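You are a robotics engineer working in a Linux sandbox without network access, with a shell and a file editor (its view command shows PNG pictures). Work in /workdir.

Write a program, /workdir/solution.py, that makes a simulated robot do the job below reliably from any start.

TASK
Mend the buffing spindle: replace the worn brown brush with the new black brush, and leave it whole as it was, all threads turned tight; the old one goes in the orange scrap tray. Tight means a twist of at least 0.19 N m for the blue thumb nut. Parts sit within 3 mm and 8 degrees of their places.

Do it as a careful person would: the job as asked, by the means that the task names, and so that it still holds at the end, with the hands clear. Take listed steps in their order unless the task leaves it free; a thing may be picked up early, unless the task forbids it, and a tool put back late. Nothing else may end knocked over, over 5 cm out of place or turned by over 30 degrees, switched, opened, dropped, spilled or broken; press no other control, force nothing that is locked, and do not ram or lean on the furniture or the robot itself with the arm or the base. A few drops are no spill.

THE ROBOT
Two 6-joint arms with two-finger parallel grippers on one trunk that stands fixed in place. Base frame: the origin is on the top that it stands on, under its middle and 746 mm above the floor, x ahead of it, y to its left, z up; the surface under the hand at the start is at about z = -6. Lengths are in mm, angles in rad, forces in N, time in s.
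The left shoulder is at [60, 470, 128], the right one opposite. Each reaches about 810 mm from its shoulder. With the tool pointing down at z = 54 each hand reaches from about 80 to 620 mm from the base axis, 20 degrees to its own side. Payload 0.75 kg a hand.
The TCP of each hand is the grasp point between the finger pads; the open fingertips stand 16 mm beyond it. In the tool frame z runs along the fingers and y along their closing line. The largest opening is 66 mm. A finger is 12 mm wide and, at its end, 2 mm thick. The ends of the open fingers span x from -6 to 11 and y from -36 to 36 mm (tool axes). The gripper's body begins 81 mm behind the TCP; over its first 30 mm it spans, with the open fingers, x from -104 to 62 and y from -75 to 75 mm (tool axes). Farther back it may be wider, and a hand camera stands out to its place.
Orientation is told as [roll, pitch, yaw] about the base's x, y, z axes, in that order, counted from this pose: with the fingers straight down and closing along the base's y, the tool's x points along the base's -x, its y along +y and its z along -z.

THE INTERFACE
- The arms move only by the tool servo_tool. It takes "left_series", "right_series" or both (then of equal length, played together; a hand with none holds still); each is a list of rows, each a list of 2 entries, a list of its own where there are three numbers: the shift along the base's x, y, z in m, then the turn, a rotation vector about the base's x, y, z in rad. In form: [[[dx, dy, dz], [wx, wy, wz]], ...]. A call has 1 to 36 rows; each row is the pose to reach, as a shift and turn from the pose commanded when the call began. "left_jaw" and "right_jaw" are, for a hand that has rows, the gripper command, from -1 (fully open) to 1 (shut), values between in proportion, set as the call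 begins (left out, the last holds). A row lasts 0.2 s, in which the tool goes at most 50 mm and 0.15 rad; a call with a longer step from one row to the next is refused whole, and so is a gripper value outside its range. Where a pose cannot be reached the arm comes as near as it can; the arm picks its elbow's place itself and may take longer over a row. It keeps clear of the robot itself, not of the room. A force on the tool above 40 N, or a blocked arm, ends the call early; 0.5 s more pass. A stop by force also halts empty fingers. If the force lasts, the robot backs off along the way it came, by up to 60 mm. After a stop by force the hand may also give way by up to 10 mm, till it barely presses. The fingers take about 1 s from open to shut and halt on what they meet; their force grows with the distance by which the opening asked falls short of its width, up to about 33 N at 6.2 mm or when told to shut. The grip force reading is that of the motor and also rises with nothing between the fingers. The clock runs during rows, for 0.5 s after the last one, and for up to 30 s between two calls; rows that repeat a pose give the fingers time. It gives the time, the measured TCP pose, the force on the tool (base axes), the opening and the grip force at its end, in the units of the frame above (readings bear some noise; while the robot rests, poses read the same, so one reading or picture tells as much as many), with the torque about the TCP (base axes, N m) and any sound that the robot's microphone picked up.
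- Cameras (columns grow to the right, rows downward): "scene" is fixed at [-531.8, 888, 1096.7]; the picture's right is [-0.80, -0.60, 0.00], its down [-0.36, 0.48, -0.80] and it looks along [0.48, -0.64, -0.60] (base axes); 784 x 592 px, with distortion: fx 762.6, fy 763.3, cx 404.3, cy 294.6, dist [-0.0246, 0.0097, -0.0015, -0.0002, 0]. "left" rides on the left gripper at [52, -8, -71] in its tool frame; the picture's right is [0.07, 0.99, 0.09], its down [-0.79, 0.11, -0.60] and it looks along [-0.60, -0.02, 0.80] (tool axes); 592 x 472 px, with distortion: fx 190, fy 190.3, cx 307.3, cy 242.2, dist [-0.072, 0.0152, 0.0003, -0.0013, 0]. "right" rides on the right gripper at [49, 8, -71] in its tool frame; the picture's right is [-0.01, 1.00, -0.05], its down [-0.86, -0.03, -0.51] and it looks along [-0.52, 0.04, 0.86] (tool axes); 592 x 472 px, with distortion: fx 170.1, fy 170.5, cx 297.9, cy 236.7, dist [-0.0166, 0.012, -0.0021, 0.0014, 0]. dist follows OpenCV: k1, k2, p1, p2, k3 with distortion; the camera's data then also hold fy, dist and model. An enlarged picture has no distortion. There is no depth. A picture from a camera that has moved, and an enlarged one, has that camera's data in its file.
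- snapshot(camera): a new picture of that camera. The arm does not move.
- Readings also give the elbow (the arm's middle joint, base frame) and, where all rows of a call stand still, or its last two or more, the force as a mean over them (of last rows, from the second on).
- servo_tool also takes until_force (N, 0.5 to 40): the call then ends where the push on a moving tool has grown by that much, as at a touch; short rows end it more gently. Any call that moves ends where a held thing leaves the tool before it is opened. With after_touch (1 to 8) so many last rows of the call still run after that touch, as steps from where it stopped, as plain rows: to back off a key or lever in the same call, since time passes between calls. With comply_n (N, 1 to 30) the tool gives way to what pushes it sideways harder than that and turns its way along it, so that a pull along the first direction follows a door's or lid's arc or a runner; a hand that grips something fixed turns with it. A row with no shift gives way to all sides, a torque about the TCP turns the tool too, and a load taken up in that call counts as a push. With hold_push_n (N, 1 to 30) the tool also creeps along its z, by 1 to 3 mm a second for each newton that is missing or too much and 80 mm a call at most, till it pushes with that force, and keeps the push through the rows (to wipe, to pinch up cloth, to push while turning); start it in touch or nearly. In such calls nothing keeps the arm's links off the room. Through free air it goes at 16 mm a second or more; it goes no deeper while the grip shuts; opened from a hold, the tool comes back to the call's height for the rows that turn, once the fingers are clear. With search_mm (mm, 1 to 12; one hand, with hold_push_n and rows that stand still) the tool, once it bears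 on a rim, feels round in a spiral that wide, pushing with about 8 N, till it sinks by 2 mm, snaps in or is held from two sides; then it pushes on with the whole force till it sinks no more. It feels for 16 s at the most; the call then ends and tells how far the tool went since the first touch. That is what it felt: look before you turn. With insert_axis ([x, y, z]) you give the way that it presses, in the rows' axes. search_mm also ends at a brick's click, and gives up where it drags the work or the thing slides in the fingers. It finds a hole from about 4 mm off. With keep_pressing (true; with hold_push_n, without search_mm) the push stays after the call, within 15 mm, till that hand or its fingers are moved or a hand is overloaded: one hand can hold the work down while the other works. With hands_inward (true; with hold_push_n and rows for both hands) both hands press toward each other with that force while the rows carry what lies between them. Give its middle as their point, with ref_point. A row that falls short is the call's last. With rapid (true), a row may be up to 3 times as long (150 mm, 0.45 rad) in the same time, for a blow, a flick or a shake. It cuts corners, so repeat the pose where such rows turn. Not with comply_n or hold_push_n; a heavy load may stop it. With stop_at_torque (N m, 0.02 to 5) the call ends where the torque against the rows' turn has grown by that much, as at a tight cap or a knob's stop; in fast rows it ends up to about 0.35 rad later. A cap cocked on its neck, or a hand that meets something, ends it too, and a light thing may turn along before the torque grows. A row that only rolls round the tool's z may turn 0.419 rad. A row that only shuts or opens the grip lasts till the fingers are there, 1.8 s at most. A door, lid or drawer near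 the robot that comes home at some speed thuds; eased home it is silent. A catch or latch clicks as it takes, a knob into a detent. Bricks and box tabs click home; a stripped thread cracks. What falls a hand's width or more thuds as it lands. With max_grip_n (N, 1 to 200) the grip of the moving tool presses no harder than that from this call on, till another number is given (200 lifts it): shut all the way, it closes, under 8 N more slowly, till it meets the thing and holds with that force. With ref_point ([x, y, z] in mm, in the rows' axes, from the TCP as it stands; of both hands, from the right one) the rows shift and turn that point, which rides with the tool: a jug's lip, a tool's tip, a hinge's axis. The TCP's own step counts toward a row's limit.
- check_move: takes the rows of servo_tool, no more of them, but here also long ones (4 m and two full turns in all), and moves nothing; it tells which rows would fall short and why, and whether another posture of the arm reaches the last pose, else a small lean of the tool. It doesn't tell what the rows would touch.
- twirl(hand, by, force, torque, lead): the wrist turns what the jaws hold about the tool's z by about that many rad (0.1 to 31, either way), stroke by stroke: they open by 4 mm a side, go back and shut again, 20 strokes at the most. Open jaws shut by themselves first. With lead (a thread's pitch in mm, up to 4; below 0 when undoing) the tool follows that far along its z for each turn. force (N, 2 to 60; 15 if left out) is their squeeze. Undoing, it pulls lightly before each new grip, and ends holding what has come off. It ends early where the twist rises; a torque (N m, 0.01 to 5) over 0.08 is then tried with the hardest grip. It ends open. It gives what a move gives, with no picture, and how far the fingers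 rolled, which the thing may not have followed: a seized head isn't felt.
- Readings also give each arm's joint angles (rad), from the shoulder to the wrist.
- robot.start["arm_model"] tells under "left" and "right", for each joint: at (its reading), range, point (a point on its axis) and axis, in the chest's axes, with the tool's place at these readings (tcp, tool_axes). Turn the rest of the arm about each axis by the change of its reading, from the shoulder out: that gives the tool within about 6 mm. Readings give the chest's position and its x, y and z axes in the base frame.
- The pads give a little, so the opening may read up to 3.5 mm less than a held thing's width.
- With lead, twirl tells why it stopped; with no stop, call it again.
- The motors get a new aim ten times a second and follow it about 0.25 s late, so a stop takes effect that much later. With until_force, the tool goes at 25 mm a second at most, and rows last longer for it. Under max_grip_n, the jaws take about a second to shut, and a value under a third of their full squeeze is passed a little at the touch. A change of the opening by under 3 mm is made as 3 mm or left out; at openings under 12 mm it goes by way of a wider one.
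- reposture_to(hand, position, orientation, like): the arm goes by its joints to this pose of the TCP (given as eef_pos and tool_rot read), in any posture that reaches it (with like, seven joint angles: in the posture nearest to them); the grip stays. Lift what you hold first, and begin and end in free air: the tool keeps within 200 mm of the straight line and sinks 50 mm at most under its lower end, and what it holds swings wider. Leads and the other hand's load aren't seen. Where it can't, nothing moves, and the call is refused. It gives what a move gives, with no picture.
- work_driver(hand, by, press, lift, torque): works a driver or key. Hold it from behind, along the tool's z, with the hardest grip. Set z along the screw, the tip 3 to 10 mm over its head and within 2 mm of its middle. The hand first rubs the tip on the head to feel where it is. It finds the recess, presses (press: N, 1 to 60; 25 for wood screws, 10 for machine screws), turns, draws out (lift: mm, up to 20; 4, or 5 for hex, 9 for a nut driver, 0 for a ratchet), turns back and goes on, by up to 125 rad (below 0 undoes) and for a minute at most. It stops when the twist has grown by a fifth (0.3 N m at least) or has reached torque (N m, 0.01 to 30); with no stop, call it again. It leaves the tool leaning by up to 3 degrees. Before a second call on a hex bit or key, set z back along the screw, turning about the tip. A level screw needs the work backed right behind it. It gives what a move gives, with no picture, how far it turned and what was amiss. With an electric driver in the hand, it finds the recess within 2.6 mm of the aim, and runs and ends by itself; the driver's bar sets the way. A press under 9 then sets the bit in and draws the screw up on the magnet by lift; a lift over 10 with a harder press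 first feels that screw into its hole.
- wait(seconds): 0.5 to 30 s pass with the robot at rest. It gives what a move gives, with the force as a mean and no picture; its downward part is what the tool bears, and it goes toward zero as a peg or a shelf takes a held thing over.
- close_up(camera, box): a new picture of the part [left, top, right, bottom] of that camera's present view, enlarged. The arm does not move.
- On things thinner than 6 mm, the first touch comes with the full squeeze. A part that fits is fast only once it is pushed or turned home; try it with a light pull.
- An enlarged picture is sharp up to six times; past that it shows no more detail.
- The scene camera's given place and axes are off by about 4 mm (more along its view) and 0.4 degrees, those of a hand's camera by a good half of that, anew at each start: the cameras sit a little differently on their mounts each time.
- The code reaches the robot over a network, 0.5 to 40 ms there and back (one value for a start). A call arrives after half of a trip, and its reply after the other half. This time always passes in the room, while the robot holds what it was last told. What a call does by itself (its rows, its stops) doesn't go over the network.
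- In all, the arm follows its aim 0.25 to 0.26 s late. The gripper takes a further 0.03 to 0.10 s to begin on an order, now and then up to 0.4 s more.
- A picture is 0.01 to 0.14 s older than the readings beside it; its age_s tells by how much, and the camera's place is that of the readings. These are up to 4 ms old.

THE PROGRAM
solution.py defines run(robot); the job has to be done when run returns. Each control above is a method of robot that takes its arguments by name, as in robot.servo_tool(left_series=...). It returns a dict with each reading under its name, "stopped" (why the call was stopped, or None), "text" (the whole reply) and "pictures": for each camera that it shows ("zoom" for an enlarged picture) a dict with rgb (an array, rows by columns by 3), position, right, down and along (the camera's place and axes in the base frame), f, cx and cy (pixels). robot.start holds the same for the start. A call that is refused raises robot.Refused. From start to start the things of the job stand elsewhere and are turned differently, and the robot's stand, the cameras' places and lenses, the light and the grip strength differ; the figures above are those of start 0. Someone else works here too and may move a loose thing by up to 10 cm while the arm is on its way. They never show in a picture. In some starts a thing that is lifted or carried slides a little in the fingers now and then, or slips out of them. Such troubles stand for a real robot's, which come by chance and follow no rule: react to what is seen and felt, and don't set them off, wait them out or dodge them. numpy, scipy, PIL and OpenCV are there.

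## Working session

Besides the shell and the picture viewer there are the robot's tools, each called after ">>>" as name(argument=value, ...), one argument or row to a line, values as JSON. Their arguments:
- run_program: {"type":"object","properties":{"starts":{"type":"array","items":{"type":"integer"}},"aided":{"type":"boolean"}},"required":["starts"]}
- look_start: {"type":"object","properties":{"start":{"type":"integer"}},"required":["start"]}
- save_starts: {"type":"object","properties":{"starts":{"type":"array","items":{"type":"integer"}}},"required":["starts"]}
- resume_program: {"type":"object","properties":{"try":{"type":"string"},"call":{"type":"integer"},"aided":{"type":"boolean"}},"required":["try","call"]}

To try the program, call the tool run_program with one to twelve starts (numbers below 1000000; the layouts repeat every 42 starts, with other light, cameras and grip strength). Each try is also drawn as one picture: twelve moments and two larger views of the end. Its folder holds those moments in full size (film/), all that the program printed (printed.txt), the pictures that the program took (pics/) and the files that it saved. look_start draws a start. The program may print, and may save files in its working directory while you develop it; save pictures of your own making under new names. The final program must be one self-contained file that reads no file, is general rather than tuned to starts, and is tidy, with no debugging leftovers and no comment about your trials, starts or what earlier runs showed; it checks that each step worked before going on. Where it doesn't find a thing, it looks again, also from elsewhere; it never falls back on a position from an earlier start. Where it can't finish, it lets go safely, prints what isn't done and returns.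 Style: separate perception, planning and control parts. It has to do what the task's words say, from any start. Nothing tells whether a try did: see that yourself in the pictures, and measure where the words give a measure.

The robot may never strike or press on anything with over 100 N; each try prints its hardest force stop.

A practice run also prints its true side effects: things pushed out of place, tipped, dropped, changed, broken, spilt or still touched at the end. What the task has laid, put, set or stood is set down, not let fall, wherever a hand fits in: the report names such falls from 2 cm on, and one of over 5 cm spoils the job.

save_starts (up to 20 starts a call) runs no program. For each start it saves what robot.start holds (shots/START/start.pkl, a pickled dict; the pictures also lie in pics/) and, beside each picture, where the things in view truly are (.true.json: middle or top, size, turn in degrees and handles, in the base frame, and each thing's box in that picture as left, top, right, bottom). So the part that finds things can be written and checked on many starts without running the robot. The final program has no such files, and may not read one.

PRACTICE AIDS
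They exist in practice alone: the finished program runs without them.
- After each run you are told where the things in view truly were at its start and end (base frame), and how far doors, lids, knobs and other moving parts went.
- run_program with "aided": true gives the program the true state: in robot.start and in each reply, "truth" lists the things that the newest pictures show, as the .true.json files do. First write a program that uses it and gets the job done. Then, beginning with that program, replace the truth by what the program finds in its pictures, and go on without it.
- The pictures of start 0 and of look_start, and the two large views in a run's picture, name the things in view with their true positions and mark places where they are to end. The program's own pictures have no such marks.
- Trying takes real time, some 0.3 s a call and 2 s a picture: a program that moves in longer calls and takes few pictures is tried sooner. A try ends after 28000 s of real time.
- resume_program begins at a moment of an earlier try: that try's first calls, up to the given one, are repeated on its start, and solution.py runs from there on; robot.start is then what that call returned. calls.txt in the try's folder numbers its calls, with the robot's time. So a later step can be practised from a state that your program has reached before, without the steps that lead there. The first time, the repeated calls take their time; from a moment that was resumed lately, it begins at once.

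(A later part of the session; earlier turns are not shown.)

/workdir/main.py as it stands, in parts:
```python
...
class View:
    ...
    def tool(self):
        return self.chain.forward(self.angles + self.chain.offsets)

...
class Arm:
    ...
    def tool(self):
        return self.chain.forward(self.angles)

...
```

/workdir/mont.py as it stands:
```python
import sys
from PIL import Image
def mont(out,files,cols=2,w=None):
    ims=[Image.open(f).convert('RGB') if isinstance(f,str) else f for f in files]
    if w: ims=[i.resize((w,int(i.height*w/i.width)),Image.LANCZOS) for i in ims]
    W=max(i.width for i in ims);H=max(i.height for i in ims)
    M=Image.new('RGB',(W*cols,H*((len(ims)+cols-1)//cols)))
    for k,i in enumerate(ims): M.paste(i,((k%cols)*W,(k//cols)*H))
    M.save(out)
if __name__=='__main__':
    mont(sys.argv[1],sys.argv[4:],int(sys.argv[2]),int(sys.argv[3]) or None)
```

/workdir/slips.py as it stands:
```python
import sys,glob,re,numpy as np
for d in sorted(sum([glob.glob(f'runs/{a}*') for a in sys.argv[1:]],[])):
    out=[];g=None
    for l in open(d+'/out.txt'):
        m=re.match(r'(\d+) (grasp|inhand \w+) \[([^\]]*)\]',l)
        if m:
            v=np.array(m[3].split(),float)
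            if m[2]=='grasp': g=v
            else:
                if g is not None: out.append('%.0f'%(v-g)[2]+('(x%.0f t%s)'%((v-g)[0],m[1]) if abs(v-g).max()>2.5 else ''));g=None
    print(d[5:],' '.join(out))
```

```bash
cd /workdir; sed -n 290,570p src/g_job.py
```

```text
            self.use(arm)
        if part.seen_by is not arm:
            self.locate(part)
        if not self.on_spindle(part):
            self.grasp(part, lean)
            arm.slide(25 * part.pose[:3, 2])
            return
        self.grasp(part, max(lean, self.lean_over_spindle(arm, part)))
        self.draw_off()

    def draw_off(self):
        """Lift the held part clear of the shaft. If it sticks, leave it there."""
        arm, part, start = self.arm, self.load, self.arm.tcp
        rise = self.tip[2] + 7 + part.height * self.size - apply(arm.tool, self.held[:3, 3])[2]
        if rise > 0 and not any(arm.feel(start + rise * UP, start[2] + np.array([5, rise])) < 1 for _ in range(3)):
            arm.feel(start - 9 * UP, (start[2], arm.tcp[2]))
            self.release()
            raise Trouble(f"the {part.name} doesn't come off")

    def check_load(self):
        """See how the part now sits in the fingers."""
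        arm, part = self.arm, self.load
        if arm.width < 0.6 * part.width:
            raise Trouble(f"the {part.name} slipped out")
        view, pose = self.sight(part, arm.tool @ self.held, 7)
        if pose is not None:
            self.held = relative(view.tool, pose)
        return pose is not None

    def holding_at(self, top):
        return plan_release(self.arm.chain, self.held, top)

    def lower_load(self, top, free_way=(0, 0)):
        """Lower the part until it is borne. Gives how far above the expected height it then is."""
        goal = self.holding_at(top)[:3, 3]
        return self.arm.feel(goal - 9 * UP, goal[2] + np.array(free_way)) - 9

    def let_go_of(self, pose):
        self.load.pose, self.load.seen_by, self.load = pose, None, None

    def release(self):
        self.let_go_of(self.arm.tool @ self.held)
        self.back_off()

    def back_off(self):
        self.arm.set_jaws(self.arm.width + 15)
        self.arm.rise_to(self.arm.tcp[2] + 30, step=8)

    def set_down(self, place):
        """Stand the held part on a level place. Gives False, still holding it, if something is in the way."""
        top = place + UP * self.load.height * self.size
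        self.go(self.holding_at(top + 42 * UP))
        self.check_load()
        if self.lower_load(top, (7, 60)) > 10:
            self.arm.slide(25 * UP)
            return False
        self.release()
        return True

    def park(self, arms):
        """Set the held part down on the bench where these arms reach it."""
        things = [(self.tip, 65), (self.tray, 95)]
        things += [(part.top, part.radius) for part in self.parts if part is not self.load]
        if len(arms) == 1 and self.load.shape is not HUB:  # keep a place free for passing a brush across
            things.append((plan_spot(self.room, [arm.chain for arm in self.arms], 48, self.tip, things), 48))
        for _ in range(3):
            spot = plan_spot(self.room, [arm.chain for arm in arms], self.load.radius, self.tip, things)
            if self.set_down(spot + self.level * UP):
                return
            things.append((spot, 50))
        raise Trouble(f"there is no free place for the {self.load.name}")

    def slip_on(self, seat, raised):
        """Lower the held part over the shaft onto its seat, trying a little to the side if it meets the tip."""
        arm, part = self.arm, self.load
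        self.go(plan_peek(arm.chain, seat.top, self.safe_height))
        self.confirm(seat, 5)
        over, home = self.tip + UP * (part.height * self.size + 8), self.tip + UP * (raised - part.depth * self.size)
        self.go(self.holding_at(over + 10 * UP))
        for offset in [np.zeros(3)] * 2 + [turn(UP * 2.5 * step) @ [1.4, 0, 0] for step in range(5)]:
            if not self.check_load():
                raise Trouble(f"the {part.name} sits badly in the fingers")
            arm.settle(self.holding_at(over + offset), 0.7 if part is self.nut else 1.0)
            if self.lower_load(home + offset, (4, over[2] - home[2] - 11)) < 3:
                return self.release()
            self.draw_off()
        seat.seen_by = None
        raise Trouble(f"the {part.name} doesn't go on the shaft")

    # ---- Turning the nut ----

    def straddle_nut(self):
        """Put the open fingers round the nut."""
        arm, goal = self.arm, facing(self.arm.chain, self.nut.top + OVER_NUT)
        arm.set_jaws(FULL_OPENING)
        arm.settle(within_reach(arm.chain, shifted(goal, 20 * UP), self.nut.top), 1.5)
        self.confirm(self.nut, 2.5)
        arm.settle(goal, 1.5)

    def centre_on_nut(self, spin):
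        """Roll the open fingers round the nut, and bring the wrist's axis onto the nut's."""
        arm, nut = self.arm, self.nut
        arm.roll(spin)
        _, pose = self.sight(nut, nut.pose, 6)
        if pose is None or abs(pose[2, 3] - nut.top[2]) > 6:
            raise Trouble("the nut isn't between the fingers")
        self.shift_spindle(pose[:3, 3])
        nut.pose = frame(pose[:3, 3])
        goal = frame(nut.top + OVER_NUT, swing(arm.tool[:3, 2], -UP) @ arm.tool[:3, :3])
        if not arm.is_at(goal, 1.0):
            arm.settle(goal, 0.9)

    def stroke(self, way, step, torque):
        """Turn the gripped nut, pressing so that the spindle stays put. Gives False if the twist rose by a torque."""
        arm, press, twists = self.arm, (3.5 - 1.5 * way) * UP, [0.03]
        arm.nudge(-press)
        while way * arm.spin < STROKE - 0.1 and twists[-1] < np.percentile(twists, 30) + torque:
            arm.roll(np.clip(arm.spin + way * step, -STROKE, STROKE))
            twists.append(-way * arm.twist)
        arm.nudge(press)
        return twists[-1] < np.percentile(twists, 30) + torque

    def tug(self):
        """Pull lightly on the gripped nut. Gives whether it is off its thread."""
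        arm, aim = self.arm, self.arm.aim.copy()
        held = relative(arm.tool, self.nut.pose)
        if arm.feel(arm.tcp + 7 * UP) > 1:
            arm.play([aim])
            return False
        self.load, self.held = self.nut, held
        return True

    def leave_nut(self):
        self.back_off()
        self.arm.roll(0)
        self.arm.regain_aim()

    def reach_nut(self):
        """Slide the spindle a little nearer if the tool can't stand upright on the nut."""
        arm, nut = self.arm, self.nut
        for _ in range(4):
            if not shortfall(arm.chain, nut.top + 12 * UP, 0.55):
                return
            shift = -outward(arm.chain, nut.top) * shortfall(arm.chain, nut.top + 12 * UP, 0.68)
            self.grasp(nut, 0.0)
            self.load = None
            corners = [0 * UP, 16 * UP, shift + 26 * UP, shift]  # the soft arm takes weight off the base
            arm.play([arm.aim + arm.change_for(point) for leg in zip(corners, corners[1:]) for point in np.linspace(*leg, 12)])
            self.shift_spindle(apply(arm.tool, self.held[:3, 3]))
            self.back_off()
            self.locate(nut)
        raise Trouble("the spindle stands out of reach")

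    def undo_nut(self):
        """Unscrew the nut until it stops rising and a light pull lifts it, and take it off."""
        arm, nut, rises = self.arm, self.nut, []
        self.straddle_nut()
        for _ in range(16):
            self.centre_on_nut(-STROKE)
            self.squeeze(nut)
            self.thread = nut.top[2] - self.tip[2]
            if len(rises) > 1 and self.thread < np.mean(rises[-2:]) + STROKE_LEAD and self.tug():
                break
            rises.append(self.thread)
            if not self.stroke(1, 0.7, 0.12 if self.thread > 2.5 else 0.6):  # a free nut may jam on the tip
                arm.roll(arm.spin - 0.3)
                if self.tug():
                    break
            arm.set_jaws(FULL_OPENING)
        else:
            raise Trouble("the nut doesn't come off")
        self.draw_off()
        self.clear_off()

    # ---- The steps ----

    def gauge_spindle(self):
        """The nut tells the size of all parts and the height of the bench."""
        self.use(self.nearest_arm(self.tip))
        self.locate(self.nut)
        self.size, self.tip = self.nut.size, self.nut.top.copy()
        for part in self.parts:
            part.size = self.size

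    def remove_nut(self):
        if self.nut.seen_by is not self.arm:
            self.locate(self.nut)
        if self.on_spindle(self.nut):
            self.reach_nut()
            self.undo_nut()
        else:
            self.take(self.nut)
        self.park([self.arm])

    def remove_flange(self):
        self.use(self.nearest_arm(self.tip))
        self.locate(self.flange)
        if self.on_spindle(self.flange):  # the nut may have sat short of tight
            slack = self.tip[2] - self.flange.top[2] - self.flange.depth * self.size
            self.tip, self.thread = self.tip - slack * UP, self.thread + slack
        self.take(self.flange)
        self.park([self.arm])

    def scrap(self):
        self.use(self.nearest_arm(self.tray))
        self.locate_tray()
        self.take(self.worn)
        if not self.set_down(self.tray + TRAY_FLOOR * UP):
            raise Trouble("the worn brush doesn't reach the tray's floor")
        self.locate(self.worn)
        self.locate_tray()
        if level_distance(self.worn.top, self.tray) > 40 or tilt(self.worn.pose) > 0.15:
            raise Trouble("the worn brush doesn't lie in the tray")

    def mount(self, part, seat):
        raised = self.thread * (part is self.nut)
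        arm = self.nearest_arm(part.top)
        self.use(arm if part is self.new and self.lean_over_spindle(arm, part) < 0.31 else self.nearest_arm(self.tip))
        if self.on_spindle(part):
            self.locate(part)
        if self.seated(part, raised):
            return
        if not self.on_spindle(part):
            if seat.seen_by is not self.arm:
                self.locate(seat)
            self.tip = seat.top + UP * seat.depth * self.size
        self.take(part, self.lean_over_spindle(self.arm, part))
        self.slip_on(seat, raised)
        self.locate(part)
        if not self.seated(part, raised):
            raise Trouble(f"the {part.name} isn't down on its seat")

    def run_down_nut(self):
        arm, nut = self.arm, self.nut
        if nut.seen_by is not arm:
            self.mount(nut, self.flange)
        self.reach_nut()
        self.straddle_nut()
        for _ in range(14):
            self.centre_on_nut(STROKE)
            self.squeeze(nut)
            if not self.stroke(-1, 0.3 if self.seated(nut) else 0.7, 0.1):
                if not self.seated(nut):  # it has jammed
                    arm.roll(arm.spin + 0.3)
                break
            arm.set_jaws(FULL_OPENING)
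        self.leave_nut()
        self.locate(nut)
        if not self.seated(nut):
            raise Trouble("the nut doesn't run down its thread")

    def tighten(self):
        arm, nut = self.arm, self.nut
        if nut.seen_by is not arm:
            self.locate(nut)
        self.straddle_nut()
        self.centre_on_nut(1.0)
        idle = []
        for spin in (0.9, 0.8, 0.7):
            arm.roll(spin)
            idle.append(arm.twist)
        self.squeeze(nut)
        arm.nudge(-5 * UP)
        twists = [0.0]
        while arm.spin > -1.2 and np.mean(twists[-2:]) < TIGHT and np.sum(np.array(twists) > 0.2) < 9:
            arm.roll(arm.spin - 0.04)
            twists.append(arm.twist - np.mean(idle))
        arm.nudge(5 * UP)
        self.leave_nut()
        if np.mean(np.sort(twists)[-2:]) < TIGHT - 0.06:
            raise Trouble("the nut isn't tight yet")


def run(robot):
    Job(robot).run()
```

```bash
cd /workdir; cat lg.sh dt.sh sm.sh; ./lg.sh 031_start28 | cut -c1-200 | sed -n 30,110p
```

```text
#!/bin/sh
cat runs/$1/out.txt | tr -s ' ' | sed "s/\.0,/,/g; s/\.0\]/]/g" | cut -c1-260
#!/bin/sh
awk -v a=$2 -v b=$3 '$2>=a && $2<=b' runs/$1/detail.txt | tr -s ' ' | sed -E "s/\[ /[/g; s/ \]/]/g; s/ [a-z_<]+\/([a-z_]+\/[a-z_]+) / \1 /; s/ (${4:-fl|worn|new})\([^)]*\)//g" | cut -c1-200
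#!/bin/sh
for d in runs/$1*; do echo "## $d"; ./lg.sh $(basename $d)/ 2>/dev/null >/dev/null; cat $d/out.txt | tr -s ' ' | grep -E 'Trouble|FAIL|Not done|mended|Error|File|!!|inhand False|undone|twist stop|lowered ([3-9]|[0-9][0-9])' | grep -v 'torque grew' | sed -E 's/ (fl|worn|new)\([^)]*\) (fl|worn|new)\([^)]*\) SP/ SP/' | cut -c1-${2:-150} | head -${3:-14}; done
492 released 
499 measure r worn brush [ 310.3 -140.9 42.1] d [-0.8 0.3 1.3] t1.3 k1.000 miss0.1 
503 tray [ 310. -142.5 -10.3] 
503 == 5 mounting the new brush call 324 
515 measure l spacer [354.4 69.1 61.4] d [ 0.1 0.3 -0.5] t0.4 k1.005 miss-0.0 
525 measure l new brush [222.4 247.6 45.5] d [-0.1 0.1 7.5] t0.1 k0.999 miss0.2 
534 grasp [ 0.4 -0.4 4.2] lean 0.00 w43.5 
537 taken [221.1 249.9 74. ] F -3.8 new(226,250,37 t0)
548 inhand True [ 1.4 -0.1 14.8] [-0.8 0.3] 0.87 new(359,68,169 t0)
589 lowered 0.6 [355.3 68. 121.9] F [1, 2, -1, 8, 5] new(362,68,86 t0)
592 released 
598 measure l new brush [354.7 68.5 106.9] d [ 0.3 -0.6 0.4] t0.1 k0.999 miss0.0 
598 == 6 mounting the flange call 382 
609 measure l flange [390.8 345.7 4.9] d [-1.7 -5.4 0.3] t1.3 k0.986 miss-0.0 
619 grasp [0.2 0.7 7. ] lean 0.00 w26.7 
622 taken [386.8 346.9 33.4] F -5.6 fl(394,346,20 t0)
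635 inhand True [0.3 0.1 5. ] [-1.4 -0.6] 0.86 fl(364,65,162 t1)
652 lowered 12.3 [354.1 69.7 137.7] F [1, 0, 5, 10, 7] fl(362,68,125 t1)
664 inhand True [0.4 0.1 4.8] [-2.2 -0.2] 0.85 fl(362,67,151 t1)
689 lowered 14.9 [354.2 68.7 140.2] F [0, 2, 3, 7, 4] fl(362,66,128 t3)
702 inhand True [0.4 0.1 4.9] [-1.8 -0.9] 0.84 fl(363,67,151 t2)
727 lowered 14.7 [355.3 69.2 139.9] F [2, 1, 8, 14, 11] fl(363,67,127 t2)
744 inhand True [0.5 0.1 4.6] [-2.5 0.3] 0.84 fl(363,67,151 t1)
777 lowered 3.5 [353.4 69.6 128.6] F [1, 1, 6, 12, 8] fl(362,68,116 t3)
793 inhand True [0.5 0.1 4.7] [-2.7 0.3] 0.85 fl(361,67,151 t2)
811 lowered 15.2 [354.3 67.6 140.4] F [2, 2, 0, 16, 9] fl(362,65,128 t2)
826 inhand True [0.5 0. 4.7] [-2.7 0.1] 0.86 fl(363,65,151 t2)
854 lowered 3.4 [353.9 69.7 128.6] F [4, 3, 4, 11, 7] fl(362,67,116 t3)
871 inhand True [-0.6 0. 7.1] [-2.9 0.1] 0.85 fl(361,67,151 t0)
902 lowered 0.8 [353.8 69.2 128.5] F [0, 2, 7, 14, 6] fl(362,67,115 t0)
904 released 
910 measure l flange [354.9 68. 121. ] d [ 0.2 -0.5 0.5] t0.8 k1.019 miss0.0 
910 == 7 mounting the nut call 572 
921 measure l thumb nut [162.1 146.7 7.1] d [-0.3 0.1 0. ] t0.2 k1.008 miss-0.2 
929 grasp [ 0.5 -0.5 3.5] lean 0.00 w32.0 
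932 taken [161.4 149.5 34.5] F -3.9 nut(168,149,24 t0)
943 inhand True [0.1 0.2 4.1] [0.3 0.3] 0.94 nut(364,66,169 t1)
956 unsettled [-0.5 0.9 -0.7] nut(361,68,157 t1)
973 lowered -2.1 [355.2 68.4 148.5] F [-1, 1, 8, 7, 2] nut(362,68,139 t0)
975 released 
982 measure l thumb nut [354.8 68.5 145.4] d [-0.1 0.4 1. ] t0.7 k0.994 miss0.0 
982 == 8 running the nut down call 617 
1126 twist stop [2, -1, 20] nut(362,67,131 t0)
1131 leave [2, -1, 3, 1, 2, 2, -1, 20] 
1137 measure l thumb nut [354.7 68.4 137.7] d [-0.8 0.3 -1.3] t0.6 k1.002 miss-0.0 
1137 rundown [7.1 5.6 4.4 3.3 2.2 1.1 0.2] 
1137 == 9 tightening the nut call 764 
1161 leave [20, 22, 24, 28, 28, 32, 37, 33] 
1161 == 10 clearing the hand call 788 
The spindle is mended.
```

```bash
cd /workdir; ./lg.sh 031_start19 | cut -c1-220 | sed -n 10,75p
```

```text
298 == 3 taking off the flange call 194 
308 measure l flange [275.9 125.3 118.7] d [-0.3 0.4 0.3] t0.1 k0.995 miss-0.0 
316 grasp [ 0.3 -0.2 7.9] lean 0.00 w27.0 
332 taken [276. 125.2 164.5] F -1.5 fl(278,125,149 t0)
335 !! left [360.4 195.2 183.1] heard: thud | stopped in row 5 (left hand): the held thing left the tool; the commanded pose is now the measured one fl(402,122,-1 t0)
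Trouble in taking off the flange: stopped in row 5 (left hand): the held thing left the tool; the commanded pose is now the measured one
341 lowfit #15 0.00 [0. 0. 0.] 
343 measure l flange FAIL [360.4 195.2 6.4] k0.995 miss-0.0 
356 measure l flange [401. 122.8 7.5] d [ 1.1 -0.6 -1.4] t1.6 k0.977 miss0.5 
365 grasp [0.2 0.6 6.8] lean 0.00 w25.5 
368 taken [399. 124.5 32. ] F -5.7 fl(400,123,15 t5)
374 inhand True [0.8 0.5 6.5] [-3.4 -0.2] 0.85 fl(395,218,43 t4)
389 lowered 3.7 [390.6 218.8 16.6] F [3, 0, 5, 8, 7] fl(392,217,0 t2)
392 released fl(392,217,-1 t0)
392 == 4 putting the worn brush in the tray call 258 
400 tray [ 412.5 -115. -6.6] 
412 measure l worn brush [275.9 125.4 105.7] d [-0. 0.1 -0. ] t0.3 k0.999 miss-0.4 
420 grasp [-0.4 0. 3.5] lean 0.00 w42.9 
445 taken [275.7 125.8 190.1] F -1.7 worn(279,125,163 t2)
450 inhand True [-0.5 0.3 3.6] [-0.4 -0.3] 0.93 worn(204,-25,59 t1)
465 lowered -0.2 [203.7 -23.2 40. ] F [0, 2, 7, 8, 7] worn(203,-24,14 t0)
467 released 
485 measure r worn brush [202.4 -21. 36.8] d [-1.7 2.6 0.5] t2.0 k1.002 miss0.7 
501 grasp [ 0.3 -0.2 4.4] lean 0.00 w42.6 
505 taken [202.1 -23.5 60. ] F -4.6 worn(204,-26,33 t1)
511 inhand True [ 0.5 -0.1 3.8] [-1.2 -0.1] 0.88 worn(416,-113,65 t3)
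525 lowered 1.0 [ 415.3 -113.7 45.3] F [1, 0, 3, 9, 8] worn(416,-117,19 t1)
527 released worn(415,-119,18 t0)
534 measure r worn brush [ 413.7 -116. 41.1] d [-1.3 -2. -0.4] t0.0 k1.000 miss-0.0 
538 tray [ 412.5 -112.5 -6.6] 
538 == 5 mounting the new brush call 346 
550 measure l spacer [276.2 125.8 62.4] d [ 0.2 0.4 -0.2] t0.6 k1.002 miss-0.2 
561 measure l new brush [263.6 350.7 46.6] d [ 1.1 -1.8 8.6] t0.1 k0.996 miss0.1 
569 grasp [ 0.1 -1. 3.7] lean 0.00 w42.0 
572 taken [261.4 352.7 74.8] F -2.7 new(265,352,47 t0)
584 inhand True [-0.7 0.1 3.6] [-0.7 0.4] 0.95 new(279,123,172 t0)
628 lowered -0.5 [276. 126. 108.6] F [0, 2, 8, 13, 2] new(278,125,82 t0)
630 released 
637 measure l new brush [275.9 125.1 105.7] d [-0.3 -0.7 0.2] t0.2 k1.002 miss-0.1 
637 == 6 mounting the flange call 405 
646 measure l flange [390.1 218.4 7.6] d [-0.1 -1.1 -2.5] t0.1 k1.030 miss0.0 
655 lowfit #42 0.24 [-3.5 7.5 -6. ] fl(421,155,-1 t0)
Trouble in mounting the flange: the flange isn't where it was
670 measure l new brush [275.7 125. 105.9] d [-0.2 -0.1 0.2] t0.2 k0.998 miss0.1 
676 lowfit #45 0.00 [0. 0. 0.] 
678 measure l flange FAIL [390.1 218.4 7.6] k0.998 miss0.1 
692 measure l flange [419.3 156.2 7.6] d [0.4 0.3 0.4] t0.1 k0.998 miss-0.2 
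710 grasp [-0.3 -0.4 6.3] lean 0.00 w25.5 
713 taken [417.3 157.9 34.7] F -3.4 fl(419,156,20 t1)
725 inhand True [-0.7 0.1 6.2] [-5.1 0.2] 0.86 fl(280,123,162 t3)
751 lowered 0.8 [275.3 126.3 125.9] F [1, 4, 11, 12, 10] fl(278,125,111 t0)
753 released 
760 measure l flange [276.2 125.1 119.2] d [0.5 0.1 0.2] t0.4 k0.994 miss0.3 
760 == 7 mounting the nut call 485 
770 measure l thumb nut [121.6 185.7 8.3] d [-1. 0.9 0.2] t0.3 k1.007 miss-0.0 
777 grasp [-0.1 0.6 2. ] lean 0.00 w33.1 
781 taken [120.9 187.7 34.7] F -3.6 nut(122,188,25 t0)
791 inhand True [-0.9 0.3 2.9] [-0.2 -0.1] 0.97 nut(281,123,165 t0)
818 lowered -1.9 [275.9 125.4 143.2] F [0, 6, 6, 14, 9] nut(278,125,132 t0)
820 released 
826 measure l thumb nut [275.8 125.2 142. ] d [-0.4 0.1 1.7] t0.9 k0.994 miss-0.0 
826 == 8 running the nut down call 528 
969 twist stop [7, 8, 27] nut(277,129,126 t0) fl(277,129,111 t0) new(277,128,82 t0) SP(277,129,64 t0 y176)
972 leave [4, 8, 7, 2, 3, 7, 8, 27] 
979 measure l thumb nut [274.8 129. 135.4] d [-1.9 0.2 -1.1] t1.1 k1.003 miss0.3 
979 rundown [5.8 4.7 3.4 2.4 1.2 0.3] 
```

```bash
cd /workdir; ./dt.sh 031_start28 628 780 'worn|nut' | cut -c1-170
```

```text
399 630 go/travel [240.4 126.4 184.1] [-0.1 -0.1] q-1.2 lag [731 143 -139 -1 19 -1145] F [-4 7 -4] M-0.04 w26.5 fl(247,124,171 t0 y-146)
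401 634 travel/rise_t [351.9 65.5 181.8] [0.4 1.4] q-0.0 lag [-134 431 -617 -22 219 1154] F [-7 11 -4] M-0.03 w26.5 fl(360,64,169 t1 y-72)
402 635 go/travel [356.8 66.9 175.2] [0.3 0.9] q-0.0 lag [-6 13 26 2 -23 6] F [9 -10 3] M-0.05 w26.5 fl(364,65,162 t1 y-71)
404 637 slip_o/settle [354.3 68.5 163.2] [0.2 -1.2] q-0.0 lag [-5 -4 102 21 -91 -15] F [6 -6 0] M0.02 w26.5 fl(362,66,150 t1 y-72)
405 639 feel/slide [354.4 68.5 160.1] [0.2 -1.2] q-0.0 lag [2 38 8 -3 -6 2] F [8 -11 2] M-0.02 w26.5 fl(362,67,147 t1 y-71)
406 640 feel/slide [354.3 67.6 158.8] [0.2 -1.4] q-0.0 lag [3 33 5 -1 -5 -3] F [6 -8 1] M-0.02 w26.5 fl(362,66,146 t2 y-72)
407 642 feel/slide [353.9 69.1 155.1] [0.1 -1.] q-0.0 lag [3 29 10 -3 -3 2] F [3 -3 -2] M0.02 w26.5 fl(362,67,142 t1 y-71)
408 644 feel/slide [354.9 68.9 154.9] [0.2 -1.3] q-0.0 lag [2 30 3 -2 0 -3] F [-3 5 -2] M0.01 w26.5 fl(363,67,142 t2 y-72)
409 645 lower_/feel [355.1 68.3 152.2] [0.3 -1.4] q-0.0 lag [3 19 6 -2 -4 -2] F [3 -2 1] M-0.02 w26.5 fl(363,66,139 t2 y-72)
410 647 feel/slide [355.1 68.3 145.1] [0.3 -1.5] q-0.0 lag [3 18 23 -2 -22 -2] F [1 -1 1] M0.01 w26.5 fl(363,66,132 t2 y-72)
411 649 feel/slide [354.3 68.9 139.1] [0.3 -1.4] q-0.0 lag [3 17 21 -2 -17 -2] F [3 -5 6] M-0.02 w26.5 fl(362,67,126 t1 y-72)
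412 651 feel/slide [354.1 69.6 137.8] [0.3 -1.5] q-0.0 lag [2 11 11 -1 -4 -2] F [0 0 10] M-0.03 w26.5 fl(362,67,125 t1 y-72)
413 652 feel/nudge [354.1 69.7 137.7] [0.3 -1.5] q-0.0 lag [2 7 -4 -1 16 1] F [-2 2 8] M-0.03 w26.5 fl(362,68,125 t1 y-72)
414 654 feel/slide [354.1 69.9 137.6] [0.4 -1.4] q-0.0 lag [2 7 1 -3 11 -1] F [-5 7 -2] M-0.03 w26.5
415 655 draw_o/<genex/feel [354.3 69.6 140.1] [0.4 -1.4] q-0.0 lag [3 11 -1 -3 12 0] F [-7 8 -2] M-0.03 w26.5 fl(362,67,127 t1 y-72)
416 657 feel/slide [354.8 69.2 143.5] [0.4 -1.5] q-0.0 lag [2 12 -5 -3 13 -2] F [1 0 1] M-0.03 w26.5 fl(362,67,131 t2 y-72)
417 658 feel/slide [354.1 69.1 147.9] [0.2 -1.4] q-0.0 lag [2 18 -15 0 25 -3] F [1 -1 -2] M-0.01 w26.5 fl(362,67,135 t1 y-72)
418 661 feel/slide [353.8 70.6 153.6] [0.1 -1.1] q-0.0 lag [1 31 -12 -3 26 -2] F [1 -2 -3] M0.00 w26.5 fl(361,68,141 t1 y-72)
419 662 feel/slide [354.4 69.8 163.1] [0.3 -1.2] q-0.0 lag [3 33 -25 -5 33 3] F [-2 3 -4] M-0.04 w26.5 fl(362,68,150 t1 y-72)
420 664 feel/slide [354.5 69.3 164.1] [0.3 -1.3] q-0.0 lag [2 28 -4 -4 11 0] F [0 -1 -2] M-0.05 w26.5 fl(362,67,151 t1 y-72)
422 666 slip_o/settle [356.5 68.2 163.2] [1.1 -1.9] q-0.0 lag [2 24 15 -9 -20 1] F [6 -8 0] M0.00 w26.5 fl(364,66,150 t2 y-72)
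423 669 slip_o/settle [353.3 68.5 165.2] [0.9 -1.6] q-0.0 lag [4 33 3 -3 10 0] F [2 -1 -3] M-0.01 w26.5 fl(361,66,152 t2 y-72)
424 671 slip_o/settle [354.4 67.5 165.1] [1.3 -2.] q-0.0 lag [1 36 4 -4 -3 -2] F [3 -4 -2] M0.00 w26.5 fl(362,65,152 t2 y-72)
425 673 feel/slide [354.5 67.4 164.1] [1.5 -2.1] q-0.0 lag [3 32 10 -4 -5 -1] F [4 -5 -2] M-0.04 w26.5 fl(363,65,151 t3 y-72)
426 674 feel/slide [354.9 67.3 162.4] [1.5 -2.4] q-0.0 lag [2 34 8 -2 -6 -4] F [7 -9 0] M-0.01 w26.5 fl(363,65,150 t3 y-72)
427 676 feel/slide [353.8 68.9 159.9] [1.4 -2.2] q-0.0 lag [3 32 15 -2 -6 -3] F [0 0 -4] M0.01 w26.5 fl(362,67,147 t3 y-72)
428 678 feel/slide [354.7 68.6 159.7] [1.5 -2.4] q-0.0 lag [2 35 3 -2 1 -3] F [1 -1 1] M-0.02 w26.5 fl(363,66,147 t3 y-72)
429 679 lower_/feel [355.1 67.8 158.9] [1.6 -2.5] q-0.0 lag [3 21 2 -1 1 -5] F [0 -2 2] M-0.02 w26.5 fl(363,65,146 t3 y-72)
430 681 lower_/feel [354.8 68. 158.4] [1.7 -2.7] q-0.0 lag [3 17 2 -2 2 0] F [3 -4 5] M-0.01 w26.5 fl(363,66,146 t3 y-72)
431 682 lower_/feel [354.7 68.3 153.5] [1.6 -2.6] q-0.0 lag [3 18 9 -2 -4 -3] F [1 -1 0] M-0.01 w26.5 fl(363,66,141 t3 y-72)
432 684 feel/slide [354.5 68.1 147.4] [1.7 -2.7] q-0.0 lag [4 18 21 -1 -18 -3] F [2 -2 3] M-0.02 w26.5 fl(362,66,135 t3 y-73)
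433 686 feel/slide [354.5 68. 141.1] [1.7 -2.7] q-0.0 lag [4 15 19 -1 -16 -5] F [1 -3 3] M0.00 w26.5 fl(362,66,128 t3 y-73)
434 688 feel/slide [354.2 68.7 140.2] [1.9 -2.9] q-0.0 lag [4 5 13 -2 -6 3] F [-4 4 7] M-0.02 w26.5 fl(362,66,128 t3 y-72)
435 689 feel/nudge [354.2 68.7 140.2] [1.9 -2.9] q-0.0 lag [4 3 -5 -2 15 3] F [-3 3 5] M-0.01 w26.5
436 690 feel/slide [353.8 69.2 139.2] [1.7 -2.7] q-0.0 lag [4 5 -1 -1 14 -2] F [-1 0 2] M-0.02 w26.5 fl(362,67,126 t3 y-73)
437 692 draw_o/<genex/feel [353.7 69.9 139.4] [1.6 -2.6] q-0.0 lag [3 9 5 -1 10 -4] F [-4 6 -2] M-0.03 w26.5 fl(362,68,127 t3 y-73)
438 693 draw_o/<genex/feel [353.9 69.7 142.] [1.6 -2.6] q-0.0 lag [3 10 3 -1 11 -4] F [-7 8 -3] M-0.02 w26.5 fl(362,67,129 t3 y-73)
439 695 feel/slide [354.4 68.8 143.2] [1.5 -2.5] q-0.0 lag [4 16 -3 -2 13 -1] F [-4 5 -1] M-0.03 w26.5 fl(362,67,130 t3 y-73)
440 696 feel/slide [354.7 68.7 145.9] [1.4 -2.5] q-0.0 lag [2 10 -2 1 13 -5] F [-5 7 -3] M0.02 w26.5 fl(362,66,133 t3 y-73)
441 698 feel/slide [354.7 69. 152.6] [1.5 -2.2] q-0.0 lag [3 15 -18 -3 31 2] F [0 0 -1] M0.00 w26.5 fl(363,67,140 t3 y-72)
442 700 feel/slide [354.5 69.2 157.3] [1.4 -2.2] q-0.0 lag [2 25 -12 -2 25 1] F [-1 2 -4] M-0.03 w26.5 fl(363,67,144 t3 y-72)
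443 702 feel/slide [354.6 69.4 163.6] [1.4 -2.] q-0.0 lag [2 26 -13 -4 26 3] F [0 1 -2] M-0.02 w26.5 fl(363,67,151 t2 y-72)
445 704 slip_o/settle [355.2 66.9 162.5] [-0. -1.9] q-0.0 lag [-4 51 -28 14 34 -14] F [-7 9 -4] M0.01 w26.5 fl(363,65,150 t2 y-73)
446 707 slip_o/settle [356.8 67.5 162.3] [0.3 -1.9] q-0.0 lag [2 12 8 -6 2 8] F [2 -2 -2] M0.03 w26.5 fl(364,65,149 t2 y-72)
447 709 slip_o/settle [356.5 68.6 163.3] [0. -1.7] q-0.0 lag [2 32 2 0 11 -6] F [4 -4 -2] M-0.03 w26.5 fl(364,66,150 t2 y-72)
448 710 feel/slide [356.9 68. 161.7] [0.2 -1.9] q-0.0 lag [3 37 8 -2 -3 -2] F [3 -4 -2] M-0.03 w26.5 fl(365,66,149 t2 y-72)
449 712 feel/slide [356.7 67.9 159.5] [0.2 -2.2] q-0.0 lag [2 31 15 1 -10 -4] F [4 -7 -1] M-0.02 w26.5 fl(364,65,147 t2 y-73)
450 714 feel/slide [356.8 68.3 159.] [0.5 -2.2] q-0.0 lag [2 32 11 -3 -6 0] F [5 -7 0] M0.00 w26.5 fl(364,66,146 t2 y-72)
451 715 lower_/feel [356.1 69.1 158.6] [0.6 -2.4] q-0.0 lag [2 29 13 -3 -6 0] F [3 -4 0] M0.07 w26.5 fl(364,67,146 t2 y-72)
452 717 lower_/feel [355.8 69.5 158.5] [0.6 -2.4] q-0.0 lag [2 26 10 -3 -1 -2] F [3 -4 0] M-0.02 w26.5 fl(364,67,145 t2 y-72)
453 718 lower_/feel [356.1 69.2 158.5] [0.8 -2.6] q-0.0 lag [2 23 7 -3 0 1] F [0 2 1] M-0.01 w26.5 fl(364,67,146 t3 y-72)
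454 719 lower_/feel [355.9 69.3 158.3] [0.9 -2.8] q-0.0 lag [2 18 7 -3 0 -4] F [1 -1 2] M-0.03 w26.5 fl(364,67,145 t3 y-73)
455 721 lower_/feel [355.9 69.3 156.9] [0.9 -3.] q-0.0 lag [1 16 7 -1 0 0] F [3 -4 3] M-0.02 w26.5 fl(364,67,144 t3 y-72)
456 722 feel/slide [355.6 68.8 150.9] [0.7 -2.7] q-0.0 lag [2 24 6 -1 1 -5] F [-1 2 1] M-0.05 w26.5 fl(363,67,138 t3 y-73)
457 724 feel/slide [355.5 68.7 140.5] [0.4 -2.2] q-0.0 lag [2 22 18 -1 -10 -6] F [-1 1 8] M-0.01 w26.5 fl(363,66,128 t2 y-73)
458 726 feel/slide [355.3 68.9 140.1] [0.4 -2.4] q-0.0 lag [2 3 8 1 4 -2] F [-5 8 15] M-0.03 w26.5 fl(363,67,128 t2 y-73)
459 727 feel/nudge [355.3 69.2 139.9] [0.3 -2.2] q-0.0 lag [3 -8 -11 -2 29 0] F [-7 9 12] M-0.01 w26.5 fl(363,67,127 t2 y-73)
460 729 feel/slide [355.4 69.4 139.3] [0.3 -2.1] q-0.0 lag [3 -6 -2 -2 19 2] F [-3 4 9] M-0.02 w26.5 fl(363,67,127 t2 y-72) new(362,67,86 t0 y-91) SP(362,68,66 t0 y-59)
461 730 draw_o/<genex/feel [354.9 69.7 138.5] [0.1 -1.9] q-0.0 lag [3 0 3 -1 17 -3] F [-7 10 3] M-0.04 w26.5 fl(362,67,126 t2 y-73)
462 732 draw_o/<genex/feel [355. 69.6 138.4] [-0.2 -1.6] q-0.0 lag [2 7 0 0 20 -1] F [-7 10 2] M-0.04 w26.5 fl(362,67,126 t1 y-73)
463 733 draw_o/<genex/feel [355.4 69. 139.7] [-0.1 -1.6] q-0.0 lag [3 9 1 -2 15 -4] F [-4 6 3] M-0.06 w26.5 fl(363,67,127 t2 y-73)
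464 735 feel/slide [356.1 68.6 142.6] [0. -1.7] q-0.0 lag [2 10 -1 -2 14 -5] F [-2 2 0] M-0.03 w26.5 fl(364,66,130 t2 y-73)
465 736 feel/slide [355.9 68.5 145.2] [0.1 -1.7] q-0.0 lag [3 15 -3 -3 16 2] F [0 0 -1] M0.02 w26.5 fl(364,66,132 t2 y-73)
466 738 feel/slide [356. 68.5 149.4] [0. -1.7] q-0.0 lag [3 27 -12 -2 23 -1] F [1 -1 -3] M-0.04 w26.5 fl(364,66,137 t2 y-73)
467 740 feel/slide [355.4 69.4 154.4] [-0.2 -1.4] q-0.0 lag [2 32 -13 -2 26 3] F [3 -4 -1] M-0.01 w26.5 fl(363,67,142 t1 y-72)
468 742 feel/slide [355.5 69.3 161.3] [-0.2 -1.4] q-0.0 lag [2 33 -15 -2 25 -4] F [4 -5 -2] M-0.01 w26.5 fl(363,67,148 t1 y-73)
469 744 feel/slide [355.3 69.2 164.2] [-0.2 -1.4] q-0.0 lag [2 35 -4 -2 14 0] F [3 -4 -1] M0.01 w26.5 fl(363,67,151 t1 y-73)
471 746 slip_o/settle [356.7 68.8 166.2] [1.8 -2.1] q-0.0 lag [9 13 33 -23 -34 6] F [4 -4 0] M-0.02 w26.5 fl(365,66,153 t3 y-73)
472 749 slip_o/settle [352.6 69.4 163.5] [1.6 -1.7] q-0.0 lag [4 34 10 -3 4 -2] F [2 -4 -2] M0.01 w26.5 fl(361,67,151 t2 y-73)
473 751 slip_o/settle [352.6 69.1 163.7] [1.6 -1.7] q-0.0 lag [-1 38 -3 -2 8 -1] F [3 -3 -2] M0.01 w26.5 fl(360,67,151 t2 y-73)
474 753 slip_o/settle [352.6 68.6 165.1] [1.8 -1.8] q-0.0 lag [1 30 0 -3 7 3] F [2 -4 0] M-0.02 w26.5 fl(361,67,152 t2 y-73)
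475 755 slip_o/settle [353.9 69.2 165.5] [1.6 -2.] q-0.0 lag [-1 27 3 -1 6 -7] F [-1 1 -1] M0.02 w26.5 fl(362,67,153 t2 y-73)
476 757 feel/slide [354.2 68.9 163.7] [1.8 -2.1] q-0.0 lag [2 19 11 -3 -3 -2] F [-1 2 0] M-0.01 w26.5 fl(362,67,151 t3 y-73)
477 758 feel/slide [355. 67.9 161.9] [2. -2.4] q-0.0 lag [1 19 8 -3 -7 -5] F [5 -6 3] M-0.05 w26.5 fl(363,66,149 t3 y-73)
478 760 feel/slide [353.9 69.3 158.4] [1.7 -2.] q-0.0 lag [1 21 11 -3 -2 -1] F [4 -4 -2] M0.02 w26.5 fl(362,67,145 t3 y-73)
479 762 feel/slide [354.4 69.1 155.4] [1.9 -2.2] q-0.0 lag [0 36 8 -3 -6 1] F [8 -10 2] M-0.02 w26.5 fl(362,67,143 t3 y-73)
480 764 feel/slide [353.1 69.4 152.3] [1.6 -2.1] q-0.0 lag [0 34 10 0 -3 -2] F [5 -6 0] M-0.06 w26.5 fl(361,67,139 t3 y-73)
481 766 feel/slide [353.6 69.7 147.2] [1.7 -2.] q-0.0 lag [0 36 17 -3 -12 -1] F [-2 3 -2] M-0.02 w26.5 fl(362,67,134 t3 y-73)
482 768 feel/slide [354.3 68.3 142.1] [2. -2.5] q-0.0 lag [0 21 16 -3 -17 -4] F [3 -4 2] M0.01 w26.5 fl(362,66,129 t3 y-73)
483 770 feel/slide [353.4 69.8 134.8] [1.9 -2.2] q-0.0 lag [0 15 23 -3 -16 1] F [-1 3 0] M0.01 w26.5 fl(361,68,122 t3 y-73)
484 771 feel/slide [353.7 69.8 130.8] [1.9 -2.2] q-0.0 lag [-1 17 10 -3 -4 0] F [1 1 1] M0.00 w26.5 fl(361,68,118 t3 y-73)
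485 773 feel/slide [353.5 69.6 128.9] [1.8 -2.2] q-0.0 lag [-1 14 3 -3 6 -3] F [-2 5 2] M-0.05 w26.5 fl(361,68,116 t3 y-73)
486 775 feel/slide [353.5 69.5 128.8] [1.9 -2.2] q-0.0 lag [-1 11 -1 -3 12 -2] F [-1 4 7] M0.01 w26.5 new(362,68,86 t1 y-91)
487 776 lower_/feel [353.4 69.5 128.7] [2.1 -2.4] q-0.0 lag [-1 5 2 -4 11 -4] F [0 2 12] M0.02 w26.5 fl(362,68,116 t3 y-73)
488 777 feel/nudge [353.4 69.6 128.6] [2.1 -2.5] q-0.0 lag [-1 2 -3 -4 17 -2] F [-3 4 8] M0.03 w26.5
489 779 feel/slide [353.4 69.7 129.3] [2. -2.3] q-0.0 lag [-1 6 0 -5 15 -5] F [-6 8 -4] M-0.04 w26.5 fl(361,68,116 t3 y-73) new(362,67,86 t0 y-91)
490 780 draw_o/<genex/feel [353.5 69.6 131.4] [1.8 -2.2] q-0.0 lag [-1 13 -3 -3 17 -6] F [-3 5 0] M0.00 w26.4 fl(362,68,119 t3 y-73)
```

```bash
cd /workdir; grep -h "lowered" runs/03[01]*/out.txt | wc -l; for d in runs/03[01]*; do echo -n "$(basename $d): "; awk '/== 5/{p=1} p&&/==/{printf "| "} p&&/lowered/{printf "%s ",$3}' $d/out.txt; echo; done
```

```text
144
030_start17: | 2.2 -0.4 | 0.7 | -0.6 | | | 
030_start24: | 1.7 0.5 | -0.2 | -1.2 | | | 
030_start26: | 1.2 | 2.1 | 6.9 -1.6 | | | 
030_start30: | 1.7 1.4 1.0 | -0.4 | -0.7 | | | 
030_start39: | 4.7 -0.7 | -1.6 | -0.2 | | | 
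030_start41: | 1.0 | 0.2 | -0.5 | | | 
030_start5: | 1.1 | -0.4 | 1.3 | | | 
030_start6: | 1.4 | 1.3 | -0.2 | | | 
031_start1: | -0.3 | 0.6 | -0.7 | | | 
031_start13: | 1.7 1.0 | -0.4 | -0.8 | | | 
031_start14: | 0.9 | 0.2 | -0.5 | | | 
031_start19: | -0.5 | 0.8 | -1.9 | | | 
031_start22: | -0.9 | 1.3 | -2.0 | | | 
031_start28: | 0.6 | 12.3 14.9 14.7 3.5 15.2 3.4 0.8 | -2.1 | | | 
031_start3: | 1.6 | 0.6 | -1.0 | | | 
031_start34: | 0.7 | 1.0 | -0.6 | | | 
031_start35: | -1.5 | -0.0 | -0.7 | | | 
031_start38: | 0.1 | -0.1 | -0.8 | | | 
031_start39: | -0.7 | -1.3 | 0.2 | | | 
031_start9: | -0.6 | 0.3 | 0.1 | | | 
```

```bash
cd /workdir; cat > tilts.py <<'E'
import re,glob,sys
for d in sorted(glob.glob('runs/03[01]*')):
    t={};out=[];prev=''
    for l in open(d+'/detail.txt'):
        for n,tt in re.findall(r'(\w+)\([^)]* t([\d.]+) y',l): t[n]=tt;last=n
        if 'slip_o/settle' in prev and 'slip_o/settle' not in l:
            m=re.findall(r'\[([^\]]*)\]',l)[1].split()
            out.append('%s true%s tool(%s,%s)'%(last,t[last],*m))
        prev=l
    print(d[5:],' | '.join(out[:4]))
E
python tilts.py; python slips.py 031 | tail -30
```

```text
030_start17 new true1 tool(0.6,0.1) | fl true1 tool(-0.5,-0.9) | nut true2 tool(1.3,0.7)
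030_start24 new true1 tool(1.1,1.3) | fl true1 tool(-0.7,-0.2) | nut true2 tool(0.9,1.1)
030_start26 new true1 tool(1.,-1.1) | fl true3 tool(1.1,-2.2) | nut true2 tool(0.,-1.9) | nut true2 tool(1.3,-1.6)
030_start30 new true1 tool(0.5,-0.6) | fl true0 tool(-0.2,0.7) | nut true0 tool(-0.,-0.3)
030_start39 new true1 tool(9.2,-14.3) | new true1 tool(9.8,-15.4) | fl true0 tool(5.6,8.4) | nut true1 tool(3.7,5.9)
030_start41 new true1 tool(0.5,0.2) | fl true1 tool(0.4,-1.2) | nut true1 tool(0.5,-1.4)
030_start5 new true1 tool(3.6,-6.3) | fl true1 tool(-1.,-0.2) | nut true1 tool(2.8,-3.5)
030_start6 new true1 tool(0.1,-1.9) | fl true2 tool(1.4,-3.2) | nut true1 tool(0.6,-0.4)
031_start1 new true1 tool(0.4,-2.6) | fl true2 tool(2.,-1.) | nut true1 tool(1.,-0.1)
031_start13 new true1 tool(0.5,0.7) | fl true0 tool(-0.2,0.1) | nut true2 tool(1.1,1.)
031_start14 new true1 tool(0.3,-0.7) | fl true1 tool(0.3,0.1) | nut true0 tool(-0.3,-0.)
031_start19 new true1 tool(1.1,-0.6) | fl true2 tool(2.9,-4.3) | nut true0 tool(0.2,-0.4)
031_start22 new true1 tool(1.2,-1.7) | fl true2 tool(3.5,-4.6) | nut true1 tool(0.5,-0.2)
031_start28 new true1 tool(0.5,-0.2) | fl true1 tool(0.2,-1.2) | fl true3 tool(1.5,-2.1) | fl true2 tool(0.2,-1.9)
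031_start3 new true0 tool(5.2,-15.3) | fl true0 tool(1.,1.9) | nut true2 tool(0.7,1.7)
031_start34 new true0 tool(6.3,-7.1) | fl true1 tool(3.3,-4.7) | nut true1 tool(4.4,-5.1)
031_start35 new true1 tool(7.5,-12.7) | fl true1 tool(0.1,-0.5) | nut true2 tool(1.4,1.2)
031_start38 new true1 tool(3.7,5.1) | fl true1 tool(-0.3,-0.2) | nut true1 tool(0.9,1.)
031_start39 new true0 tool(8.8,-12.9) | fl true0 tool(3.3,4.7) | nut true1 tool(4.1,6.3)
031_start9 new true1 tool(1.2,-0.6) | fl true1 tool(0.5,-0.2) | nut true2 tool(1.2,0.8)
031_start1 0 0 1 -0 -1 1
031_start13 -0 -0 -1 -0(x-0 t536) 0 1
031_start14 0 -1 0 -1 0 1
031_start19 -0 0 -1 -0 -0 1
031_start22 1 0 0 0 3(x-0 t675) 1
031_start28 -0 -0 1 11(x1 t548) -2 1
031_start3 0 -1 -1 1 0
031_start34 -1 0 -0 1 0 0
031_start35 0 0 1 0 0
031_start38 0 0 0 0 1
031_start39 -2 0 6(x1 t515) -0 0 1
031_start9 -0 -0 -0 -0 0
```

```bash
cd /workdir; cat ed.py; cat dev.py; grep -n "dbg\|on_level" *.py src/*.py | grep -v "^main.py" | cut -c1-140
```

```text
def sub(f,*pairs):
    f='/workdir/src/'+f if '/' not in f else f;s=open(f).read()
    for a,b in zip(pairs[::2],pairs[1::2]):
        assert s.count(a)==1,(s.count(a),a);s=s.replace(a,b)
    open(f,'w').write(s)
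def between(f,a,b,new):
    f='/workdir/src/'+f if '/' not in f else f;s=open(f).read();assert s.count(a)==1,a;i=s.index(a);j=s.index(b,i+1) if b else len(s)
    open(f,'w').write(s[:i]+new+s[j:])
import sys; sys.path.insert(0,'/workdir')
import main,pickle,os,time
from main import *
np.set_printoptions(precision=1,suppress=True,linewidth=200)
def TR(r): return {t['name']:t for t in r.get('truth',[])}
def tr(a,names=('nut','spindle')): return [(t['name'][-6:],t['centre'],t['yaw'],t['tilt']) for t in a.reply.get('truth',[]) if any(n in t['name'] for n in names)]
def show(a,tag,names=()):
    T=a.tool;r=a.reply
    print(tag,r['clock'],T[:3,3],'tilt',np.degrees(T[:2,2]),'q6 %.2f'%a.reading[5],'lag',((a.reading-a.aim)*1000).round().astype(int),'F',a.force,'Mz',a.moment[2],'w',a.width,r[a.hand+'_grasp_force'],r.get('stopped') or '',*[l for l in r['text'].split('\n') if not l.startswith(('left_','right_','clock','chest','left joints','right joints','stop'))],*tr(a,names))
from PIL import Image
from mont import mont
def draw(v,shape,size,pose,txt=''):
    im=v.rgb.copy()
    for u in v.project(apply(pose,visible_rims(v,shape,size,pose)[0])): cv2.circle(im,tuple(np.round(u*16).astype(int).tolist()),24,(255,0,0),-1,cv2.LINE_AA,4)
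    cv2.putText(im,txt,(5,30),0,0.9,(255,0,255),2)
    return Image.fromarray(im)
class Counted:
    """Robot proxy that counts calls and is left out of pickles."""
    def __init__(s,r,n=0): s.__dict__.update(r=r,n=n)
    def __getattr__(s,k):
        if k.startswith('__') or 'r' not in s.__dict__: raise AttributeError(k)
        f=getattr(s.r,k)
        if k in('start','Refused'): return f
        def g(**a): s.n+=1;return f(**a)
        return g
    def __getstate__(s): return dict(n=s.n)
def save(name,rb,obj):
    pickle.dump((rb,obj),open(f'{name}.pkl','wb'));print('CHECKPOINT',name,'call',rb.n)
def load(robot,path):
    rb,obj=pickle.load(open(f'/workdir/runs/{path}.pkl','rb'));rb.__dict__['r']=robot;return rb,obj
def quiet(): sys.stdout=open('out.txt','w',buffering=1)
cnt=[0]
def pic(im,name):
    im.save(f'z{cnt[0]:02d}_{name}.jpg',quality=90);cnt[0]+=1
def setup(robot):
    rb=Counted(robot)
    arms=[Arm(rb,h) for h in('left','right')];views=[]
    arms[1].move(side_pose(-1,*RESTING))
    for a in arms:
        for p in SURVEY:
            a.move(side_pose(a.side,*p),35,linger=3);views.append(a.look())
        a.move(side_pose(a.side,*RESTING),35);show(a,'rest')
    print(calibrate([a.chain for a in arms],views)*1000)
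    e,cov,cnt=calibrate.dbg;k=np.r_[[1000]*6,1,1,1,[1000]*3];print(e[:24].reshape(2,12)*k,cnt)
    return rb,arms,views
def locate3(a,shape,size,p,name,lean=0.01):
    O=[];P=[];V=[]
    for q6 in(-2.1,0,2.1):
        a.roll(q6);v=a.look_at(p,35);pose,q=fit_rims(v,shape,size,frame(p),15,lean);O.append(v.camera[:3,3]);P.append(pose[:3,3]);V.append(v)
    pic(draw(v,shape,size,pose),name)
    O=np.array(O);P=np.array(P);d=norm(P-O,axis=1);c=meeting_point(O,(P-O)/d[:,None])
    print('  ',name,c,'err',c-p,'scale',(norm(c-O,axis=1)/d*100),'miss',norm(np.cross(c-O,(P-O)/d[:,None]),axis=1),q)
    pickle.dump(V,open(f'v_{name}.pkl','wb'))
    return c
def scene(rb,st,c,name,r=90):
    p=st['pictures']['scene'];c=np.array(c)-p['position'];z=c@p['along'];u=p['cx']+p['f']*(c@p['right'])/z;v=p['cy']+p['f']*(c@p['down'])/z;r=r*p['f']/z
    o=rb.close_up(camera='scene',box=[int(u-r),int(v-r),int(u+r),int(v+r)]);pic(Image.fromarray(o['pictures']['zoom']['rgb']),name)
dev.py:44:    e,cov,cnt=calibrate.dbg;k=np.r_[[1000]*6,1,1,1,[1000]*3];print(e[:24].reshape(2,12)*k,cnt)
t2.py:13:    o,d=v.rays([uv]);O.append(o);D.append(d[0]);print(v.on_level([uv],135.5),v.tool[:3,3],v.angles*1000)
t3.py:11:            e,ms,pt=fit_rims.dbg;key=(norm(pt[:,:2],axis=1)*100).round()+pt[:,2].round(2)
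t6.py:7:    im=v.rgb.copy();e,m,pts=fit_rims.dbg
t9.py:9:        spot_marks.dbg.clear();p=spot_marks(views,M[k],-5,WORK_AREA,2);out.append('%s %s %s'%(k,(p[0]-T[N[k]]['centre'])[:2].astype(
t_cal.py:26:    e,cov,cnt=calibrate.dbg;k=np.r_[[1000]*6,1,1,1,[1000]*3]
trial.py:59:wrap(main,'calibrate',lambda r,*a:print('cal',r*1000,main.calibrate.dbg[0][:24].reshape(2,12)[:,:6].ravel()*1000))
src/b_views.py:36:    def on_level(self, pixels, height):
src/b_views.py:155:    calibrate.dbg=(errors,covariance,np.bincount(seen_in[norm(misses,axis=1)<1],minlength=len(views)))
src/c_rims.py:98:    fit_rims.dbg=(edges[used],misses(change),points[used])
src/d_colours.py:51:        spot_marks.dbg.append(round(score.max(),2))
src/d_colours.py:54:spot_marks.dbg=[]
```

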